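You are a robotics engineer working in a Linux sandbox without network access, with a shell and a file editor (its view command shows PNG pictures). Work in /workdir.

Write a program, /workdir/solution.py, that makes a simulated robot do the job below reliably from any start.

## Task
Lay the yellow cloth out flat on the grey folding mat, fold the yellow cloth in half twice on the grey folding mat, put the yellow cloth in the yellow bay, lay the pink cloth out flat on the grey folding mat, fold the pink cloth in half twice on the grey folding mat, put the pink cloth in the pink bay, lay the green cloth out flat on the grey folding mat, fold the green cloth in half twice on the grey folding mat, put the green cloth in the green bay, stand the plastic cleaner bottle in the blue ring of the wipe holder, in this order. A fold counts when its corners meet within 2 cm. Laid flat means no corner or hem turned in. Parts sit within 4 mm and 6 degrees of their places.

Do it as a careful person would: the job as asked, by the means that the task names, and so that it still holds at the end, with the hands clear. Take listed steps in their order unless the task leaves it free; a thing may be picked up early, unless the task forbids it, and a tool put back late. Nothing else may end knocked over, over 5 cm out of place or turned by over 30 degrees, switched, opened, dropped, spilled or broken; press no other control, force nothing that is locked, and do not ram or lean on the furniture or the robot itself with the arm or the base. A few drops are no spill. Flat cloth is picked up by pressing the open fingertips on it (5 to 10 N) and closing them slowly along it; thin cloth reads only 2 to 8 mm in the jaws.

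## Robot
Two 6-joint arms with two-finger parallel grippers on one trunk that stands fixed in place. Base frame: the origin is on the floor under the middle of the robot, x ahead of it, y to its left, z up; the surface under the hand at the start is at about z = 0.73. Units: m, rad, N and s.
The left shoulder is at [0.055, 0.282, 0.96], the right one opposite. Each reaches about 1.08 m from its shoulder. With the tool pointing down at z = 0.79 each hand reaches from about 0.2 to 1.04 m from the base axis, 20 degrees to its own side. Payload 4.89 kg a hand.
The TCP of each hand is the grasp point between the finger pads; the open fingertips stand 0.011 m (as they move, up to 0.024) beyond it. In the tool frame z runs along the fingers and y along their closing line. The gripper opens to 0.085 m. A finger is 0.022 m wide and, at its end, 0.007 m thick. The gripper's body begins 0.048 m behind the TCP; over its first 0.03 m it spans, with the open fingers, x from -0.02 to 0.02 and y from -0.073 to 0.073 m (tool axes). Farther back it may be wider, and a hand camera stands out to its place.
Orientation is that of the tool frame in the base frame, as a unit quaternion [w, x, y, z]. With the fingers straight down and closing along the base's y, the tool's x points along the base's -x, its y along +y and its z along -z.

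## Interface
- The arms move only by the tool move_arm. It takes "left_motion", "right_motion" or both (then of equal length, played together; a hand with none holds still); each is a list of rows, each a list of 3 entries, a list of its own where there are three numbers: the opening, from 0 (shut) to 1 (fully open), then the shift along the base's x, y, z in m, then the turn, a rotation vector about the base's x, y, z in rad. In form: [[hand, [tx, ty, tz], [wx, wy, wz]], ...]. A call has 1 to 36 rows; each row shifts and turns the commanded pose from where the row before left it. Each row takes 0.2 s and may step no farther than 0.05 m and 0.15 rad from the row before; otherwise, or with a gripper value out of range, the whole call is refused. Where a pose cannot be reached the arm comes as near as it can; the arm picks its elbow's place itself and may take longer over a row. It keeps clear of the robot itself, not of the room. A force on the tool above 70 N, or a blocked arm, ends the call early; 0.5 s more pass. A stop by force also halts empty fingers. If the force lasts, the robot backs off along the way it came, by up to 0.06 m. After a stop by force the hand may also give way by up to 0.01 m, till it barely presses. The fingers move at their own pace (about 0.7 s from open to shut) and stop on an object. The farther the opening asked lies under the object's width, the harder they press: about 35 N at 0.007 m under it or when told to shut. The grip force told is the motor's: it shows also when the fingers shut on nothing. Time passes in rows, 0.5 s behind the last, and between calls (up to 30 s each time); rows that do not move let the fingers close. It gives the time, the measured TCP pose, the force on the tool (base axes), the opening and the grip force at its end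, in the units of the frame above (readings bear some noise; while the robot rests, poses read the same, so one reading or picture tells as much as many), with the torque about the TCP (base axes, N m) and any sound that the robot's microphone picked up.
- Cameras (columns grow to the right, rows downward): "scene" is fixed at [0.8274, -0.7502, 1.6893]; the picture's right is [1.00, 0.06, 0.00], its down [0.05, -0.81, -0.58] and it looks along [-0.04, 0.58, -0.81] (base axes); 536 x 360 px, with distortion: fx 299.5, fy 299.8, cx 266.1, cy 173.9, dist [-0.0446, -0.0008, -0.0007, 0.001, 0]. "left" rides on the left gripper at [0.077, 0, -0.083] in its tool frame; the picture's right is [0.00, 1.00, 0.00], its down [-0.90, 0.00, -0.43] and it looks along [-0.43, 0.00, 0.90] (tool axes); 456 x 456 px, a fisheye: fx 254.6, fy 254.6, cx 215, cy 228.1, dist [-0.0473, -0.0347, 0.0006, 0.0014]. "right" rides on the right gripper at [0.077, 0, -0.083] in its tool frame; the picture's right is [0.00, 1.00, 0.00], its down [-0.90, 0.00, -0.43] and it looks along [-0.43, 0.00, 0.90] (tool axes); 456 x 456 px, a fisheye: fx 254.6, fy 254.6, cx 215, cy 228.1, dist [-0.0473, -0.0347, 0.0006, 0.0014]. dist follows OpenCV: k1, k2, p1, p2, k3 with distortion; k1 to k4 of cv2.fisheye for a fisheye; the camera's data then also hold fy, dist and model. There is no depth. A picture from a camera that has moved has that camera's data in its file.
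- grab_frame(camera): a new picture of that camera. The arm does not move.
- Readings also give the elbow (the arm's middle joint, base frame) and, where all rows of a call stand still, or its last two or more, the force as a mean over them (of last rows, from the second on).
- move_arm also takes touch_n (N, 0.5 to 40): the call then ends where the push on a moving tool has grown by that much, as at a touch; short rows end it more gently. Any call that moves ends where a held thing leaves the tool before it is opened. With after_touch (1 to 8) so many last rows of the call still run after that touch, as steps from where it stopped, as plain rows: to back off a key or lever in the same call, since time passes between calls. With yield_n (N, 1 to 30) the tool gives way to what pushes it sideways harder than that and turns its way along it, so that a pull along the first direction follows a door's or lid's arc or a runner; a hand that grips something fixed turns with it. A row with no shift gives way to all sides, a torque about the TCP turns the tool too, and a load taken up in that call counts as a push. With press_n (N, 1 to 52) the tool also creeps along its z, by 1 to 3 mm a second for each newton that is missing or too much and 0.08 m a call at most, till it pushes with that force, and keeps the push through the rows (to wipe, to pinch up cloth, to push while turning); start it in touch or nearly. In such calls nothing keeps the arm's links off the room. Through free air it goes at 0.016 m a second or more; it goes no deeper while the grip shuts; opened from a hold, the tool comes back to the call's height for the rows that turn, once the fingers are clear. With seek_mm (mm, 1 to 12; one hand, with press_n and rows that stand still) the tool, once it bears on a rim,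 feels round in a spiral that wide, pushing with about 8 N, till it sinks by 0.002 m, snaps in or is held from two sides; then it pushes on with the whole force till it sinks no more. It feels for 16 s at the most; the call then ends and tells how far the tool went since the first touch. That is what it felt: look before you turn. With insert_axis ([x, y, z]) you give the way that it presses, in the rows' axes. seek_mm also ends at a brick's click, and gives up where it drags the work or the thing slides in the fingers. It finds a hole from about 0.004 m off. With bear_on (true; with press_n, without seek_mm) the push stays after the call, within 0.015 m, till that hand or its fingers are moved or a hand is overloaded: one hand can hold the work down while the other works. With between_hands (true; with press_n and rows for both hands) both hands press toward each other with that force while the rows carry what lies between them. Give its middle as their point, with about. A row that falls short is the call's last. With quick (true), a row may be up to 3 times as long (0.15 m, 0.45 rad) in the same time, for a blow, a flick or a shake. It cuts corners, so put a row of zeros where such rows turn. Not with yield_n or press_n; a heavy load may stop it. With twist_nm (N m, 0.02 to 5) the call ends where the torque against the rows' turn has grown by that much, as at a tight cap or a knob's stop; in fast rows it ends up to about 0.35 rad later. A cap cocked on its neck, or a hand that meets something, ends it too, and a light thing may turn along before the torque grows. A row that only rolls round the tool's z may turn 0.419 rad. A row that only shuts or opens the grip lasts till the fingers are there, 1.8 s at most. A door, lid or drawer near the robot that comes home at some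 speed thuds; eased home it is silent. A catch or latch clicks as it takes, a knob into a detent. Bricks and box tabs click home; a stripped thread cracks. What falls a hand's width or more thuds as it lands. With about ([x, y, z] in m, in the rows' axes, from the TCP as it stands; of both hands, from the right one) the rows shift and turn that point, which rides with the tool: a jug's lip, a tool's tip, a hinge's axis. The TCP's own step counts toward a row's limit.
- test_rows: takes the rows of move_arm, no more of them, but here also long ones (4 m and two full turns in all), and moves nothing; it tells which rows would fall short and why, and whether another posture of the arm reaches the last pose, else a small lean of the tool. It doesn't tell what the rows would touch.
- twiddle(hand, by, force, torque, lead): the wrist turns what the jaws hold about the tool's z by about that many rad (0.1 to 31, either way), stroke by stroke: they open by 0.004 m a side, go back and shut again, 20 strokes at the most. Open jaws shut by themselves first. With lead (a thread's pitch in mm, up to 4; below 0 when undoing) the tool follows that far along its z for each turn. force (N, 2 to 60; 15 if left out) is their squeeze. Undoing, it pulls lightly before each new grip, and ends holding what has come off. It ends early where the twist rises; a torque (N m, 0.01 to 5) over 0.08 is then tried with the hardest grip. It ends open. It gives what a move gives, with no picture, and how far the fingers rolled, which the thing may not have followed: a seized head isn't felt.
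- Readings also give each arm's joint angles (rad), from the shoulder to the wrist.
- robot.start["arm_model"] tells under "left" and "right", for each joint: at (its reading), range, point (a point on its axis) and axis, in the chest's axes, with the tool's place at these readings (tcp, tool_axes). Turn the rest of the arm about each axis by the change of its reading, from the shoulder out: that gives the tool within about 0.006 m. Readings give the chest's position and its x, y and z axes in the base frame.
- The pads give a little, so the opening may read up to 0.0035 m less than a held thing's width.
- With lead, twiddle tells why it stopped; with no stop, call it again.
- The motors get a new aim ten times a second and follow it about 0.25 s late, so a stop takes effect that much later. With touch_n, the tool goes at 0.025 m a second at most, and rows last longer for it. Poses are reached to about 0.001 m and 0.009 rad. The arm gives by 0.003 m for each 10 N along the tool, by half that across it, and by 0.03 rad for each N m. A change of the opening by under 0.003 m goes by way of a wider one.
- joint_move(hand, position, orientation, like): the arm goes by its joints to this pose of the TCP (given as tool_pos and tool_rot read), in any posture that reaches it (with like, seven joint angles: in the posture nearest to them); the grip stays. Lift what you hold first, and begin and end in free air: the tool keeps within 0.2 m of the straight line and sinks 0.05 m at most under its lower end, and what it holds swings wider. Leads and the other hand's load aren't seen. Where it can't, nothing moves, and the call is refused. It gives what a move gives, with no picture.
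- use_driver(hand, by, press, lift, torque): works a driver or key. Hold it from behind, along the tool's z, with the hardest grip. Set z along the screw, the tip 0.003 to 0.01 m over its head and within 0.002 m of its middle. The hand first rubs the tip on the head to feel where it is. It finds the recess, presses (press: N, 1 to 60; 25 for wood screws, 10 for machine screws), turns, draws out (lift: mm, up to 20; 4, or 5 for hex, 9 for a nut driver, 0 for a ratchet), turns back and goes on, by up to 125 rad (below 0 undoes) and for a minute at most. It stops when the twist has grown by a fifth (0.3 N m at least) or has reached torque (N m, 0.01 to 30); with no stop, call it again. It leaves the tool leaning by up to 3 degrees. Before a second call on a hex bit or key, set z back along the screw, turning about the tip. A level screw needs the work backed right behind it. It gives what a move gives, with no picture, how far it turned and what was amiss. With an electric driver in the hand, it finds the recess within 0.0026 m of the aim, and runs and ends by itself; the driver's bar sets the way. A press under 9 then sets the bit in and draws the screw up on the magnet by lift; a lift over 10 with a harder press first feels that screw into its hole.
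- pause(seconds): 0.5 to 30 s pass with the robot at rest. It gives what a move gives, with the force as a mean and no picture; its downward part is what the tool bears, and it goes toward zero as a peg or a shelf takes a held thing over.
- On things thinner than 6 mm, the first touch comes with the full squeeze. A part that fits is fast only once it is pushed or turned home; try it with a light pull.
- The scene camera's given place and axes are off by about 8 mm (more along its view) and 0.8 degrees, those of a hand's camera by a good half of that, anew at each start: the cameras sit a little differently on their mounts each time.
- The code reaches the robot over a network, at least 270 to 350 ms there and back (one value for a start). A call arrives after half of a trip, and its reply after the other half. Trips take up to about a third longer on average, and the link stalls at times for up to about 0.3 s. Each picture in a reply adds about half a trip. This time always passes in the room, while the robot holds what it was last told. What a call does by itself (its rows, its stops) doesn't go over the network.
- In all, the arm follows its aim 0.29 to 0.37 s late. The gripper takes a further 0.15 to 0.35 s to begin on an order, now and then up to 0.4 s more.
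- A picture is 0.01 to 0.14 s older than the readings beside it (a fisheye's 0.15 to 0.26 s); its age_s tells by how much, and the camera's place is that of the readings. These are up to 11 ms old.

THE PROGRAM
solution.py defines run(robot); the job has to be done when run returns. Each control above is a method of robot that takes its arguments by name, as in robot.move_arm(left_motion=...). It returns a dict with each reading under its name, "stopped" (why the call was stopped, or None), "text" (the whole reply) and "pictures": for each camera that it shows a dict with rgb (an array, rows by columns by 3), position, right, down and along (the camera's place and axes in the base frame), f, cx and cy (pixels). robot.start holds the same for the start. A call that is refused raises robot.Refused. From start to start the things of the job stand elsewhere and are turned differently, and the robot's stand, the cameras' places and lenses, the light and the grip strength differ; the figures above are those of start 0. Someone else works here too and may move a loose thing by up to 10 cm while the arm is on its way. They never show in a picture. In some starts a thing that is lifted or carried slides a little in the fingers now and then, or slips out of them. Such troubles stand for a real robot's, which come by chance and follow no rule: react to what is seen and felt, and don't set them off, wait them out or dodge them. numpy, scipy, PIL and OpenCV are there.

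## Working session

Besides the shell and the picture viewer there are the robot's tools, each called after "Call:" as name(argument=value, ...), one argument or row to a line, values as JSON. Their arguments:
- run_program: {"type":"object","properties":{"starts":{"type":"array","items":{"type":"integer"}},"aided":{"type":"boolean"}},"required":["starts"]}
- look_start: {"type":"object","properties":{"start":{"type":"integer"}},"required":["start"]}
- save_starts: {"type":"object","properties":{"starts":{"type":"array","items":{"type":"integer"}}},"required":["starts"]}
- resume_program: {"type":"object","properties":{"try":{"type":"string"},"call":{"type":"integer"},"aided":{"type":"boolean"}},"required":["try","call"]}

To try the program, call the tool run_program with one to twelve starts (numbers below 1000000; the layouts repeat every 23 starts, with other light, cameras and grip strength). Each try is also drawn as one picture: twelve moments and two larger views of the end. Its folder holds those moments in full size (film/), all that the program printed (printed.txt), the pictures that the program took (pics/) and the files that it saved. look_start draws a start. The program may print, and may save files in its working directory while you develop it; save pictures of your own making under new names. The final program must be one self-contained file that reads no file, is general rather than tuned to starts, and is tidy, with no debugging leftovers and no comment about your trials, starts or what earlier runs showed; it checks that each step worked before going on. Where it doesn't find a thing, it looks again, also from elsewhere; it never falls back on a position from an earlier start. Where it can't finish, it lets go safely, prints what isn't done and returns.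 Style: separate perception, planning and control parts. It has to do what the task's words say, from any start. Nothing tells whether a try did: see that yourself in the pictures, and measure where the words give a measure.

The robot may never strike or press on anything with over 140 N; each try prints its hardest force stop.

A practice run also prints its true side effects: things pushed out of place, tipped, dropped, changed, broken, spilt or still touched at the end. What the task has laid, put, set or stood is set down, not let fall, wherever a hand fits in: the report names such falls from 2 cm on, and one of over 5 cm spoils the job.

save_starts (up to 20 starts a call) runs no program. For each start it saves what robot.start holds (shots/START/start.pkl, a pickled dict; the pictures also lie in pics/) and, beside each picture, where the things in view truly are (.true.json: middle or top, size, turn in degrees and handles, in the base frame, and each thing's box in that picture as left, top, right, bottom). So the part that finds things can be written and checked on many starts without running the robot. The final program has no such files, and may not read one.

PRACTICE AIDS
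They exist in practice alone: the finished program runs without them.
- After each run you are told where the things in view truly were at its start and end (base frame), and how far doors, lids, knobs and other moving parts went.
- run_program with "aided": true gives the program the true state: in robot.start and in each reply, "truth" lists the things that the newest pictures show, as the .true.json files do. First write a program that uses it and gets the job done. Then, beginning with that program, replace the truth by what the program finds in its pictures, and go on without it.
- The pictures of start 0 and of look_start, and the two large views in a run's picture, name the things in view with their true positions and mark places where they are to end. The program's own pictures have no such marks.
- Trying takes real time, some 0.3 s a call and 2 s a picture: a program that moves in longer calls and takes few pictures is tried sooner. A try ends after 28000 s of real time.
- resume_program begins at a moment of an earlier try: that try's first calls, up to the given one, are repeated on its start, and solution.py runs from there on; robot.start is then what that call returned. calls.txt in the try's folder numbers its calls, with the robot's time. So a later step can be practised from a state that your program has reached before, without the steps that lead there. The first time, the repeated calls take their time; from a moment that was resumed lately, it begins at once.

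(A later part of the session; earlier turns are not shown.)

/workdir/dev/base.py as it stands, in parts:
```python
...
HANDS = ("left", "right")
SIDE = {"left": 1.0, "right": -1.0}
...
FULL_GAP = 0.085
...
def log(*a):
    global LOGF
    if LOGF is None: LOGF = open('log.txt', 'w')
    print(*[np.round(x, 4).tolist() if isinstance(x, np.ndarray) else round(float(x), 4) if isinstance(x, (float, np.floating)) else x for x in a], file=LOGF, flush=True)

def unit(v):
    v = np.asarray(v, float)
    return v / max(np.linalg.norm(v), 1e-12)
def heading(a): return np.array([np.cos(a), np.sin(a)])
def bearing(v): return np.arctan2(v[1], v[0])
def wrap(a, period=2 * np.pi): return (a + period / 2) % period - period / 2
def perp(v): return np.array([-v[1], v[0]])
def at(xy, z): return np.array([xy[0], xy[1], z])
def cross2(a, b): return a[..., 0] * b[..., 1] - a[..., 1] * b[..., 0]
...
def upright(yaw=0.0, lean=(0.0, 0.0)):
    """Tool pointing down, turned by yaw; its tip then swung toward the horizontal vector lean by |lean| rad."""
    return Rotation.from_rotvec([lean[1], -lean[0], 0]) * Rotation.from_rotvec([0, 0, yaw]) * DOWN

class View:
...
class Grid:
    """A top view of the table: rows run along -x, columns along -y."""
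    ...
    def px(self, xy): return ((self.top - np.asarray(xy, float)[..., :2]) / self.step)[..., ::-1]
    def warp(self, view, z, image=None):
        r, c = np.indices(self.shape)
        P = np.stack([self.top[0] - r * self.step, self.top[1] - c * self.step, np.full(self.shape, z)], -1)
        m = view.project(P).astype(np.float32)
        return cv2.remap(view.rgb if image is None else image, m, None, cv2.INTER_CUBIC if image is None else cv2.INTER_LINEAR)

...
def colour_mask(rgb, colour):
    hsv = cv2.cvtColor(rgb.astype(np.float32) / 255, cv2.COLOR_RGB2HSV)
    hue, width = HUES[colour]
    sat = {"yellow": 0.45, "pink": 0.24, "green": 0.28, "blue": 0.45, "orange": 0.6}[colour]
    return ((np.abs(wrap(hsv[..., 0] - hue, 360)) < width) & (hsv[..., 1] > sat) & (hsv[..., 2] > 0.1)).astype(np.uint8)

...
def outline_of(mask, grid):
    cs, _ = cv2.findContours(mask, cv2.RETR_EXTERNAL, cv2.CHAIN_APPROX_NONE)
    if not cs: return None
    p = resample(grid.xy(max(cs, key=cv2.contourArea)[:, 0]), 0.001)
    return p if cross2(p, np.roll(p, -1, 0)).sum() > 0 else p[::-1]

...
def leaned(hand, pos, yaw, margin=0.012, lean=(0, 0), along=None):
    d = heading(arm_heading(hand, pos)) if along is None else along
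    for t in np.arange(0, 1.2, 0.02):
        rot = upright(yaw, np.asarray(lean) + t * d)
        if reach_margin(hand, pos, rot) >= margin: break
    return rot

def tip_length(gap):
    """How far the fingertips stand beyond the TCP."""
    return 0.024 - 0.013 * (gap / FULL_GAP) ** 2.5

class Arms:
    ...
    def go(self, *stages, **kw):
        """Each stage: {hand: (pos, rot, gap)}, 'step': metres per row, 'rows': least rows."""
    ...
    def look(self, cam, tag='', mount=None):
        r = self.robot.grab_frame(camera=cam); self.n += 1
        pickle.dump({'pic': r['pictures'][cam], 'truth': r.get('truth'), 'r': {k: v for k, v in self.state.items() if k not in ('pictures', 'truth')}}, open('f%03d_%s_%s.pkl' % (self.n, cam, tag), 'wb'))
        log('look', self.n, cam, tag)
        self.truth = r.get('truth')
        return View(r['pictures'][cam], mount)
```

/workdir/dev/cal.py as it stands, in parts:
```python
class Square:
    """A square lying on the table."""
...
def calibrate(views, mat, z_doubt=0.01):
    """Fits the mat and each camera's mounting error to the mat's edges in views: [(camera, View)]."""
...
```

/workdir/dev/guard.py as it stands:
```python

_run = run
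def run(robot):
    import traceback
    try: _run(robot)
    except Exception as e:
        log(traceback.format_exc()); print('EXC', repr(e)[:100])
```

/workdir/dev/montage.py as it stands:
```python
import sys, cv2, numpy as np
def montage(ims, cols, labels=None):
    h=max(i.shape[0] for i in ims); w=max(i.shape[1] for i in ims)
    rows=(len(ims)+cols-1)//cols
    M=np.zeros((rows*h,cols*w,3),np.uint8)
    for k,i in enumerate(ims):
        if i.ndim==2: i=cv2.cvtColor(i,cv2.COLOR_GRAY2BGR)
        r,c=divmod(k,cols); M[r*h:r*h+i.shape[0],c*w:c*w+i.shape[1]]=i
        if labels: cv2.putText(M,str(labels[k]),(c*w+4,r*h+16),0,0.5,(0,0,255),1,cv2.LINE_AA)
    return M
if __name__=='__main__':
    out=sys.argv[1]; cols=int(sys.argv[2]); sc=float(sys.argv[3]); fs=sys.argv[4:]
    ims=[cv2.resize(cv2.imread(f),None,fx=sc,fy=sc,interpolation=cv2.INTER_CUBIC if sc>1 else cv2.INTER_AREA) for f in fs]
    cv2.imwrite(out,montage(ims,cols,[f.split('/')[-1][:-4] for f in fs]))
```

```bash
cd /workdir; awk '$2>79 && $2<86' runs/006_start5/calls.txt; cat > dev/xcommon.py <<'E'

MAT=np.array([0.795,-0.055]); Z=0.733
GRID=Grid(MAT+[0,0.05],np.array([0.25,0.28]))
def get_mounts(run):
    import glob,os
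    fs=sorted(glob.glob(run+'/f00[1-4]*.pkl'))
    V=[(os.path.basename(f).split('_')[1],View(pickle.load(open(f,'rb'))['pic'])) for f in fs]
    return calibrate(V,Square(MAT,0,0.33,Z),0.0003)[1]
def watch(a):
    return {'left':(at(MAT+[0.0,0.11],0.98),upright(0),FULL_GAP),'right':(at(MAT+[0.02,-0.11],0.98),upright(0),FULL_GAP)}
def see(a,col,tag):
    ms=[]
    for h in HANDS:
        v=a.look(h,tag,MOUNT[h]); im=GRID.warp(v,Z+0.002); m=colour_mask(im,col); m[:,int(GRID.px([0,-0.235])[0]):]=0; ms.append(m)
    return outline_of(ms[0]&ms[1],GRID)
def rect(o):
    b=cv2.boxPoints(cv2.minAreaRect((o*1000).astype(np.float32))).astype(float)/1000
    c=b.mean(0); yaw=wrap(bearing(b[1]-b[0]),np.pi/2); u=heading(yaw); v=perp(u)
    r=c,u,v,np.ptp(b@u),np.ptp(b@v); log('rect',*r,'area',cross2(o,np.roll(o,-1,0)).sum()/2); return r
def pinch(a,G,gap=0.034,force=6):
    s1={};s2={};s3={}
    for h,(p,u) in G.items():
        yaw=wrap(bearing(u),np.pi) if np.ndim(u) else u; z=Z+tip_length(gap)
        R=leaned(h,at(p,z),yaw,0.006)
        s1[h]=(at(p,z+0.05),leaned(h,at(p,z+0.05),yaw),gap); s2[h]=(at(p,z+0.012),R); s3[h]=(at(p,z+0.003),R)
    a.go(s1,s2,s3)
    a.go({**{h:() for h in G},'rows':2},{h:(None,None,0) for h in G},press_n=force)
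def yaw_of(R): return bearing(-R.apply([1,0,0]))
def leave(a,hs):
    a.go({h:(a.pos[h]+[0,0,0.06],) for h in hs},watch(a))
def lay_path(H,travel,n=7):
    """(share of the travel, fingertip height) pairs."""
    return [(0.0,H+0.012),(0.05,H-0.02)]+[(0.05+(travel-0.05)*t,(H-0.02)*(1-t)**1.15+0.004) for t in np.linspace(0,1,4)[1:]]
E
cat > dev/e4.py <<'E'
def run(robot):
    a=Arms(robot); col='yellow'
    o=see(a,col,'a'); c,u,v,lu,lv=rect(o)
    cl=o[np.argmax(o@(-u+v))]; cr=o[np.argmax(o@(-u-v))]; e=unit(cl-cr); n=perp(e); L=np.linalg.norm(cl-cr); log('L',L)
    G={'left':(cl-0.024*unit(n+e),n+e),'right':(cr-0.014*n+0.027*e,n)}
    pinch(a,G,0.03)
    for h in HANDS: a.look(h,'pinched')
    D=L-0.017-0.027-0.012
    Y={h:yaw_of(a.rot[h]) for h in HANDS}
    def both(x,z,D): return {h:(at([x,MAT[1]+SIDE[h]*D/2],z),leaned(h,at([x,MAT[1]+SIDE[h]*D/2],z),Y[h])) for h in HANDS}
    a.go(both(0.72,Z+0.16,D),both(0.85,Z+0.29,D),both(0.95,Z+0.29,D))
    a.go(both(0.95,Z+0.29,D+0.04),touch_n=2.0)
    D=np.linalg.norm(a.pos['left']-a.pos['right']); log('D',D); a.look('scene','held')
    a.go(*[both(0.95-s,Z+0.024+z,D) for s,z in lay_path(0.235,0.27)])
    for h in HANDS: a.look(h,'laid')
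    a.go({'left':(),'right':(),'rows':2},{'left':(None,None,0.045),'right':(a.pos['right']-[0,0.012,0],None,0.045)},press_n=3)
    for h in HANDS: a.look(h,'opened')
    leave(a,HANDS)
    o=see(a,col,'flat'); c,u,v,lu,lv=rect(o)
    pinch(a,{h:(c+SIDE[h]*v*(lv/2-0.016),bearing(-SIDE[h]*v)) for h in HANDS},0.034)
    for h in HANDS: a.look(h,'pinched')
    D=lv-0.032
    def both(x,z,lean=0): return {h:(at([x,MAT[1]+SIDE[h]*D/2],z),leaned(h,at([x,MAT[1]+SIDE[h]*D/2],z),-SIDE[h]*np.pi/2,lean=(lean,0))) for h in HANDS}
    a.go(both(c[0],Z+0.145),both(0.68,Z+0.145)); a.look('scene','held')
    P=lay_path(0.108,0.17)
    a.go(*[both(0.68+s,Z+0.024+z) for s,z in P])
    a.go({h:(None,None,0.025) for h in HANDS})
    for h in HANDS: a.look(h,'opened')
    leave(a,HANDS)
    o=see(a,col,'fold1'); c,u,v,lu,lv=rect(o)
    a.go({'left':(at(MAT+[-0.1,0.3],0.98),)})
    pinch(a,{'right':(c,u)},0.05,8); a.look('right','pinched')
    a.go({'right':(at(c,Z+0.14),)},{'right':(at([0.78,0.04],Z+0.14),)}); a.look('scene','held')
    a.go(*[{'right':(at([0.78,0.04-s],Z+0.024+z),)} for s,z in lay_path(0.10,0.16)])
    a.go({'right':(None,None,0.025)}); a.look('right','opened')
    leave(a,['right'])
    o=see(a,col,'fold2'); c,u,v,lu,lv=rect(o)
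E
cat > dev/xbuild.sh <<'E'
#!/bin/bash
# xbuild.sh experiment run_dir
cd /workdir
M=$(cd /tmp; python3 -c "
exec(open('/workdir/dev/base.py').read()+open('/workdir/dev/cal.py').read()+open('/workdir/dev/xcommon.py').read())
print('MOUNT={'+','.join('%r:np.array(%s)'%(c,v.round(5).tolist()) for c,v in get_mounts('/workdir/runs/$2').items())+'}')")
(cat dev/base.py dev/cal.py dev/xcommon.py; echo "$M"; cat dev/$1 dev/guard.py) > solution.py
python3 dev/mock.py 0
E
chmod +x dev/xbuild.sh; dev/xbuild.sh e4.py 006_start5
```

```text
27 80.0 s move_arm
28 80.4 s grab_frame
29 81.8 s grab_frame
30 85.2 s move_arm
t 49.69999999999999
```

Call:
resume_program(
  try="006_start5",
  call=29,
)

```text
start 5: the program ran to its end; ended at 159 s after 43 calls; force stops 0; side effects: none; picture: runs/007_start5/film.png
truly, at the start (base frame, m): yellow cloth middle [0.763, 0.237, 0.749]; grey folding mat top [0.795, -0.055, 0.733], turned -90.0 degrees; yellow bay top [0.903, -0.335, 0.735], turned -90.0 degrees; pink cloth middle [0.93, 0.23, 0.752]; pink bay top [0.725, -0.335, 0.735], turned -90.0 degrees; green cloth middle [0.813, 0.396, 0.746]; green bay top [0.725, -0.513, 0.735], turned -90.0 degrees; plastic cleaner bottle middle [1.033, -0.081, 0.804], turned -171.0 degrees; sample cup middle [0.88, 0.65, 1.13], turned -180.0 degrees; sample cup middle [0.97, 0.64, 1.13], turned -180.0 degrees
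truly, at the end (base frame, m): yellow cloth middle [0.778, -0.047, 0.748]; grey folding mat top [0.795, -0.055, 0.733], turned -90.0 degrees; yellow bay top [0.903, -0.335, 0.735], turned -90.0 degrees; pink cloth middle [0.93, 0.23, 0.752]; pink bay top [0.725, -0.335, 0.735], turned -90.0 degrees; green cloth middle [0.813, 0.396, 0.746]; green bay top [0.725, -0.513, 0.735], turned -90.0 degrees; plastic cleaner bottle middle [1.033, -0.081, 0.804], turned -171.0 degrees
```

```bash
cd /workdir; d=$(ls -d runs/* | tail -1); echo $d; grep -v '^look' $d/log.txt | cut -c1-150
```

```text
runs/007_start5
rect [0.8231, -0.0226] [0.9866, 0.1631] [-0.1631, 0.9866] 0.1751 0.3166 area 0.0285
L 0.3045
t 85.9 real 19 rows 7 {} []
     left [0.8402, 0.1142, 0.7588] err [-0.0015, -0.0016, -0.0002] F [0.4, 0.2, 1.6] gap 0.0294 0.2
     right [0.9049, -0.1387, 0.7606] err [0.0002, -0.0017, 0.0016] F [0.3, 0.3, 0.0] gap 0.03 0.1
t 88.2 real 34 rows 3 {'press_n': 6} []
     left [0.8406, 0.1133, 0.7592] err [-0.0011, -0.0025, 0.0002] F [-1.6, -1.1, 7.3] gap 0.002 26.8
     right [0.9058, -0.1392, 0.7599] err [0.0011, -0.0022, 0.0009] F [3.7, -0.2, 5.8] gap 0.0033 26.8
t 92.8 real 71 rows 12 {} []
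     left [0.9496, 0.069, 1.0221] err [-0.0004, -0.0003, -0.0009] F [-1.0, -0.5, -0.2] gap 0.002 26.8
     right [0.9498, -0.1772, 1.0215] err [-0.0002, 0.0021, -0.0015] F [0.9, 0.4, -1.6] gap 0.0033 26.8
t 94.7 real 80 rows 1 {'touch_n': 2.0} []
     left [0.9506, 0.0892, 1.0208] err [0.0006, -0.0001, -0.0022] F [-0.3, -1.4, -0.9] gap 0.002 27.0
     right [0.9495, -0.1972, 1.0205] err [-0.0005, 0.0021, -0.0025] F [0.0, 2.3, -0.3] gap 0.0036 26.8
D 0.2885
t 98.5 real 97 rows 11 {} []
     left [0.6811, 0.0888, 0.7615] err [0.0011, -0.0005, 0.0005] F [0.1, -3.0, -0.1] gap 0.002 26.9
     right [0.6794, -0.1976, 0.7606] err [-0.0006, 0.0017, -0.0004] F [2.3, 2.7, 5.2] gap 0.0036 26.2
t 101.9 real 114 rows 3 {'press_n': 3} []
     left [0.6814, 0.0893, 0.7588] err [0.0014, 0.0, -0.0022] F [-0.1, -0.9, -0.6] gap 0.0453 0.2
     right [0.6783, -0.2083, 0.759] err [-0.0017, 0.003, -0.002] F [-0.1, 5.7, -0.8] gap 0.0451 0.0
t 105.5 real 131 rows 7 {} []
     left [0.7941, 0.0552, 0.9804] err [-0.0009, 0.0002, 0.0004] F [0.4, 0.4, -0.5] gap 0.0853 0.0
     right [0.8137, -0.1672, 0.9797] err [-0.0013, -0.0022, -0.0003] F [0.2, 0.7, 0.8] gap 0.0851 0.0
rect [0.6684, -0.0556] [0.7873, 0.6166] [-0.6166, 0.7873] 0.2346 0.2426 area 0.0316
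t 113.9 real 146 rows 18 {} []
     left [0.6038, 0.0279, 0.7588] err [0.0004, 0.0006, 0.0001] F [-1.1, 1.0, 0.4] gap 0.0334 0.1
     right [0.7351, -0.1395, 0.7588] err [0.0018, -0.001, 0.0001] F [-0.7, 0.0, 0.1] gap 0.0339 0.0
t 120.1 real 176 rows 3 {'press_n': 6} []
     left [0.6037, 0.0279, 0.7539] err [0.0003, 0.0006, -0.0048] F [-1.3, 1.1, 7.2] gap 0.0001 22.0
     right [0.736, -0.1387, 0.7593] err [0.0027, -0.0002, 0.0006] F [-0.3, 0.9, 6.3] gap 0.0029 24.9
t 123.4 real 195 rows 6 {} []
     left [0.6801, 0.0495, 0.8776] err [0.0001, -0.0008, -0.0004] F [-0.3, -0.1, 0.1] gap 0.0001 21.7
     right [0.6796, -0.1589, 0.8771] err [-0.0004, 0.0014, -0.0009] F [0.0, 0.1, -0.6] gap 0.0029 25.2
t 126.6 real 209 rows 8 {} []
     left [0.8494, 0.0523, 0.7618] err [-0.0006, 0.002, 0.0008] F [0.3, 0.4, 0.7] gap 0.0001 21.7
     right [0.849, -0.1602, 0.7598] err [-0.001, 0.0001, -0.0012] F [-1.4, -0.4, 2.7] gap 0.0029 24.6
t 128.2 real 215 rows 1 {} []
     left [0.8487, 0.0525, 0.7618] err [-0.0013, 0.0022, 0.0008] F [0.6, 0.3, -0.1] gap 0.0248 0.0
     right [0.8498, -0.1604, 0.7591] err [-0.0002, -0.0001, -0.0019] F [1.2, 0.0, 2.7] gap 0.0252 0.0
t 132.9 real 228 rows 13 {} []
     left [0.7946, 0.0544, 0.9806] err [-0.0004, -0.0006, 0.0006] F [0.3, 1.5, -0.3] gap 0.0849 0.0
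     right [0.8142, -0.1649, 0.9791] err [-0.0008, 0.0001, -0.0009] F [-0.2, 0.0, -0.4] gap 0.0852 0.1
rect [0.7369, -0.0914] [0.8751, 0.484] [-0.484, 0.8751] 0.1609 0.2576 area 0.0278
t 140.1 real 244 rows 5 {} []
     left [0.6943, 0.2473, 0.9823] err [-0.0007, 0.0023, 0.0023] F [0.3, 0.7, -0.3] gap 0.0849 0.1
t 142.5 real 250 rows 7 {} []
     right [0.7386, -0.0908, 0.7561] err [0.0017, 0.0006, -0.0004] F [-1.1, -0.9, 5.7] gap 0.0501 0.4
t 145.7 real 271 rows 3 {'press_n': 8} []
     right [0.7396, -0.0921, 0.7601] err [0.0027, -0.0007, 0.0036] F [2.6, -2.8, 7.8] gap 0.0084 25.6
t 148.5 real 288 rows 6 {} []
     right [0.7783, 0.0424, 0.8713] err [-0.0017, 0.0024, -0.0017] F [-0.4, 0.4, 0.0] gap 0.0082 25.2
t 151.3 real 303 rows 6 {} []
     right [0.7805, -0.119, 0.7603] err [0.0005, 0.001, -0.0007] F [0.6, 0.4, 0.8] gap 0.0082 24.9
t 152.9 real 311 rows 1 {} []
     right [0.7804, -0.1189, 0.7601] err [0.0004, 0.0011, -0.0009] F [0.8, 0.9, 0.1] gap 0.0255 0.1
t 156.0 real 322 rows 7 {} []
     left [0.7944, 0.056, 0.9817] err [-0.0006, 0.001, 0.0017] F [0.0, 0.2, -0.4] gap 0.0849 0.1
     right [0.8133, -0.1665, 0.978] err [-0.0017, -0.0015, -0.002] F [0.3, -1.3, 0.4] gap 0.0855 0.1
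rect [0.7734, -0.0422] [0.8037, -0.5951] [0.5951, 0.8037] 0.1529 0.1497 area 0.0166
```

```bash
cd /workdir; ls runs/007_start5/*.pkl | wc -l; python3 - <<'E'
import glob,pickle,cv2,sys
sys.path.insert(0,'dev')
from montage import montage
fs=[f for f in sorted(glob.glob('runs/007_start5/f*.pkl')) if 'scene' not in f]
fs=[fs[i] for i in (0,2,3,4,5,6,7,8,11,13,14,16,17,19)]
cv2.imwrite('view/m.png',montage([cv2.resize(pickle.load(open(f,'rb'))['pic']['rgb'][...,::-1],None,fx=.75,fy=.75,interpolation=cv2.INTER_AREA) for f in fs],5,[f.split('/')[-1] for f in fs]))
E
```

```text
23
```

View /workdir/view/m.png

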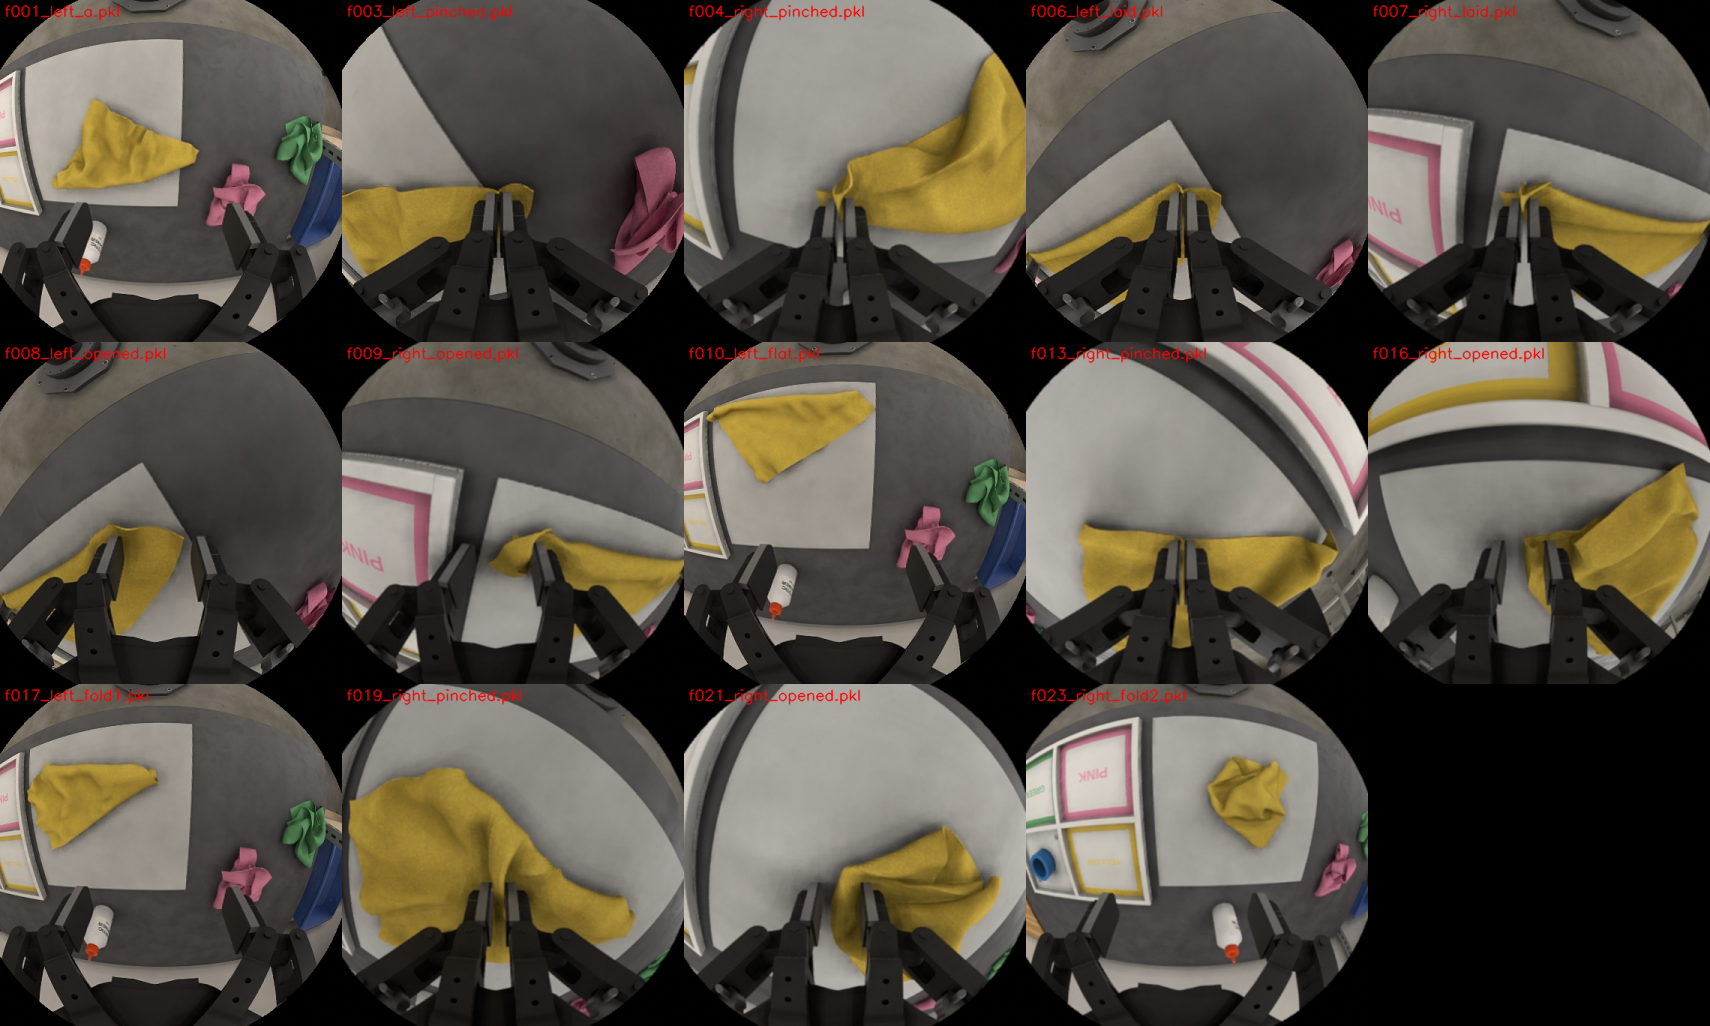

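```bash
cd /workdir
python3 - <<'E'
import re
for k in (1,2,4,6,7,8,10,15):
    L=open(f'runs/006_start{k}/log.txt').read().split('\n'); out=[]; on=0
    for l in L:
        if l.startswith('t '):
            if 'press_n' in l: on=4; out.append('\n   P')
            elif on: on-=1; out.append('|'+('T' if 'touch' in l else '')+('!' if 'reach' in l else '')+('L' if 'left the' in l or 'leaves' in l else ''))
        elif l.startswith('    ') and on:
            m=re.search(r'(\w+) .* F \[(.*)\] gap (\S+) (\S+)',l)
            if float(m[3])<0.03: out.append('%s%.1f/%d'%(m[1][0],float(m[3])*1000,float(m[4])))
    print(k,' '.join(out))
E
cat runs/006*/log.txt | grep '^t ' | grep -o '\[.*\]' | sed 's/[0-9.]\+/N/g' | sort | uniq -c | sort -rn | cut -c1-330
```

```text
1 
   P r2.3/22 | r2.3/22 | r2.3/21 | | 
   P l1.9/33 r2.7/14 | l1.9/33 r2.7/14 |T l1.9/34 r2.7/14 | l1.9/33 r2.7/14 | 
   P l1.6/12 r2.8/14 | l1.2/10 r2.8/14 |T l0.1/0 r2.8/14 | l0.1/0 r2.8/13 |
2 
   P r0.1/0 |L r0.1/0 |! r0.1/0 |! | 
   P l1.0/28 r2.5/11 |L l0.2/22 r2.5/10 |T l0.2/22 r2.5/10 | l0.2/22 r2.5/10 | 
   P l0.1/20 r0.1/22 | l0.1/20 r0.1/22 |T l0.1/20 r0.1/22 | l0.1/20 r0.1/22 |
4 
   P r2.5/7 | r2.5/7 | r2.5/7 | | 
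   P l2.7/8 r2.0/11 | l2.3/8 r2.0/11 |T l2.9/8 r2.0/11 | l2.9/8 r2.0/11 | 
   P l0.0/17 r0.2/15 | l0.0/17 r0.2/16 |T l0.0/17 r0.2/15 | l0.0/17 r0.2/15 |
6 
   P r0.1/17 | r0.1/17 | r0.1/17 | | 
   P l8.4/4 r8.6/6 |!L l4.0/20 r0.0/13 |T l4.0/20 r0.0/13 | l4.0/20 r0.0/13 | 
   P l0.0/19 r7.5/3 |L l0.0/20 r3.5/23 |T l0.0/19 r2.5/23 | l0.0/19 r2.5/23 |
7 
   P r2.7/18 | r2.4/31 | r2.4/30 | | 
   P l6.1/5 r8.8/4 | l3.0/30 r4.3/28 |T l3.0/31 r4.3/28 | l3.0/30 r4.3/28 | 
   P l1.7/26 r8.7/5 | l1.7/27 r5.2/30 |T l1.7/26 r5.2/29 | l1.7/27 r5.2/30 |
8 
   P r2.3/36 | r2.3/35 | r2.3/35 | | 
   P l1.1/24 r1.8/6 | l0.8/21 r1.8/6 |T l0.8/22 r1.8/6 |L l0.1/13 r1.8/5 | 
   P l1.8/35 r2.7/22 | l1.8/35 r2.7/22 |T l1.8/36 r2.7/22 | l1.8/35 r2.7/22 |
10 
   P r2.6/12 | r2.6/12 | r2.6/12 | | 
   P l7.1/21 r2.3/26 | l3.0/9 r2.3/26 |T l2.6/22 r2.3/26 | l2.6/28 r2.3/26 | 
   P l0.0/6 r5.7/4 |L l0.0/6 r2.9/28 |T l0.0/6 r2.9/27 | l0.0/6 r2.9/27 |
15 
   P r2.7/14 | r2.7/15 | r2.7/14 | | 
   P l2.8/17 r2.3/44 | l2.8/17 r2.3/43 |T l2.8/17 r2.3/43 | l2.9/18 r2.3/43 | 
   P l2.6/27 r2.6/23 | l2.6/28 r2.6/23 |T l2.6/27 r2.6/23 | l2.6/28 r2.6/23 |
    226 []
     10 ["stopped in row N (left hand): the force on the tool changed by as much as was asked; the commanded pose now lies on the row's line, as far along as the tool got"]
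      9 ['hardest press of base, trunk or arm so far: N N', 'stops so far: N, the hardest at N N']
      7 ['right hand out of reach, approached as far as the arm can: row N (row N: the arm would meet the other arm; short by N m and N rad)']
      6 ['stops so far: N, the hardest at N N']
      4 ['stopped in row N (left hand): the held thing left the tool; the commanded pose is now the measured one']
      2 ['the left forearm leant on something, up to N N', 'hardest press of base, trunk or arm so far: N N', 'stops so far: N, the hardest at N N', 'stopped in row N (right hand): the force on the tool passed its limit at N N (the readings are from after the stop) (hand on the other arm); the commanded pose is now the measured 
      2 ['stops so far: N']
      2 ['left hand out of reach, approached as far as the arm can: row N (row N: the arm would meet the other arm; short by N m and N rad)']
      2 ['left hand out of reach, approached as far as the arm can: row N (row N: the arm would meet the other arm; short by N m and N rad)', 'right hand out of reach, approached as far as the arm can: row N (row N: the arm would meet the other arm; short by N m and N rad)', 'stops so far: N', 'stopped in row N (left hand): the 
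      2 ["stopped in row N (right hand): the force on the tool changed by as much as was asked; the commanded pose now lies on the row's line, as far along as the tool got"]
      1 ['the left forearm leant on something, up to N N', 'hardest press of base, trunk or arm so far: N N', 'stops so far: N, the hardest at N N']
      1 ['stops so far: N, the hardest at N N', 'stopped in row N (right hand): the force on the tool passed its limit at N N (the readings are from after the stop) (hand on the other arm); the commanded pose is now the measured one']
      1 ['stops so far: N', 'stopped in row N (left hand): the arm was blocked (hand on the other arm); the commanded pose is now the measured one']
      1 ['stops so far: N', "stopped in row N (right hand): the force on the tool changed by as much as was asked (hand on the other arm); the commanded pose now lies on the row's line, as far along as the tool got"]
      1 ['stops so far: N', "stopped in row N (left hand): the force on the tool changed by as much as was asked (hand on the other arm); the commanded pose now lies on the row's line, as far along as the tool got"]
      1 ['stopped in row N (right hand): the held thing left the tool; the commanded pose is now the measured one']
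      1 ['right hand out of reach, approached as far as the arm can: row N (row N: the arm would meet the other arm; short by N m and N rad)', 'hardest press of base, trunk or arm so far: N N', 'stops so far: N, the hardest at N N']
      1 ['left hand out of reach, approached as far as the arm can: row N (row N: the arm would meet the other arm; short by N m and N rad)', 'stops so far: N', 'stopped in row N (left hand): the arm was blocked (hand on the other arm); the commanded pose is now the measured one']
      1 ['left hand out of reach, approached as far as the arm can: row N (row N: the arm would meet the other arm; short by N m and N rad)', 'stopped in row N (right hand): the held thing left the tool; the commanded pose is now the measured one']
      1 ['left hand out of reach, approached as far as the arm can: row N (row N: the arm would meet the other arm; short by N m and N rad)', 'right hand out of reach, approached as far as the arm can: row N (row N: the arm would meet the other arm; short by N m and N rad)']
      1 ['left hand out of reach, approached as far as the arm can: row N (row N: the arm would meet the other arm; short by N m and N rad)', 'right hand out of reach, approached as far as the arm can: row N (row N: the arm would meet the other arm; short by N m and N rad)', 'stops so far: N, the hardest at N N']
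      1 ['left hand out of reach, approached as far as the arm can: row N (row N: the arm would meet the other arm; short by N m and N rad)', 'right hand out of reach, approached as far as the arm can: row N (row N: the arm would meet the other arm; short by N m and N rad)', 'stops so far: N']
      1 ['left hand out of reach, approached as far as the arm can: row N (row N: the arm would meet the other arm; short by N m and N rad)', 'right hand out of reach, approached as far as the arm can: row N (row N: the arm would meet the other arm; short by N m and N rad)', 'hardest press of base, trunk or arm so far: N N', 'st
      1 ['left hand out of reach, approached as far as the arm can: row N (row N: the arm would meet the other arm; short by N m and N rad)', 'right hand out of reach, approached as far as the arm can: row N (row N: the arm would meet the other arm; short by N m and N rad)', 'hardest press of base, trunk or arm so far: N N', 'st
      1 ['hardest press of base, trunk or arm so far: N N', 'stops so far: N, the hardest at N N', "stopped in row N (right hand): the force on the tool changed by as much as was asked (hand on the other arm); the commanded pose now lies on the row's line, as far along as the tool got"]
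      1 ["right hand out of reach, approached as far as the arm can: row N (row N: the arm would meet the robot's body; short by N m and N rad)"]
```

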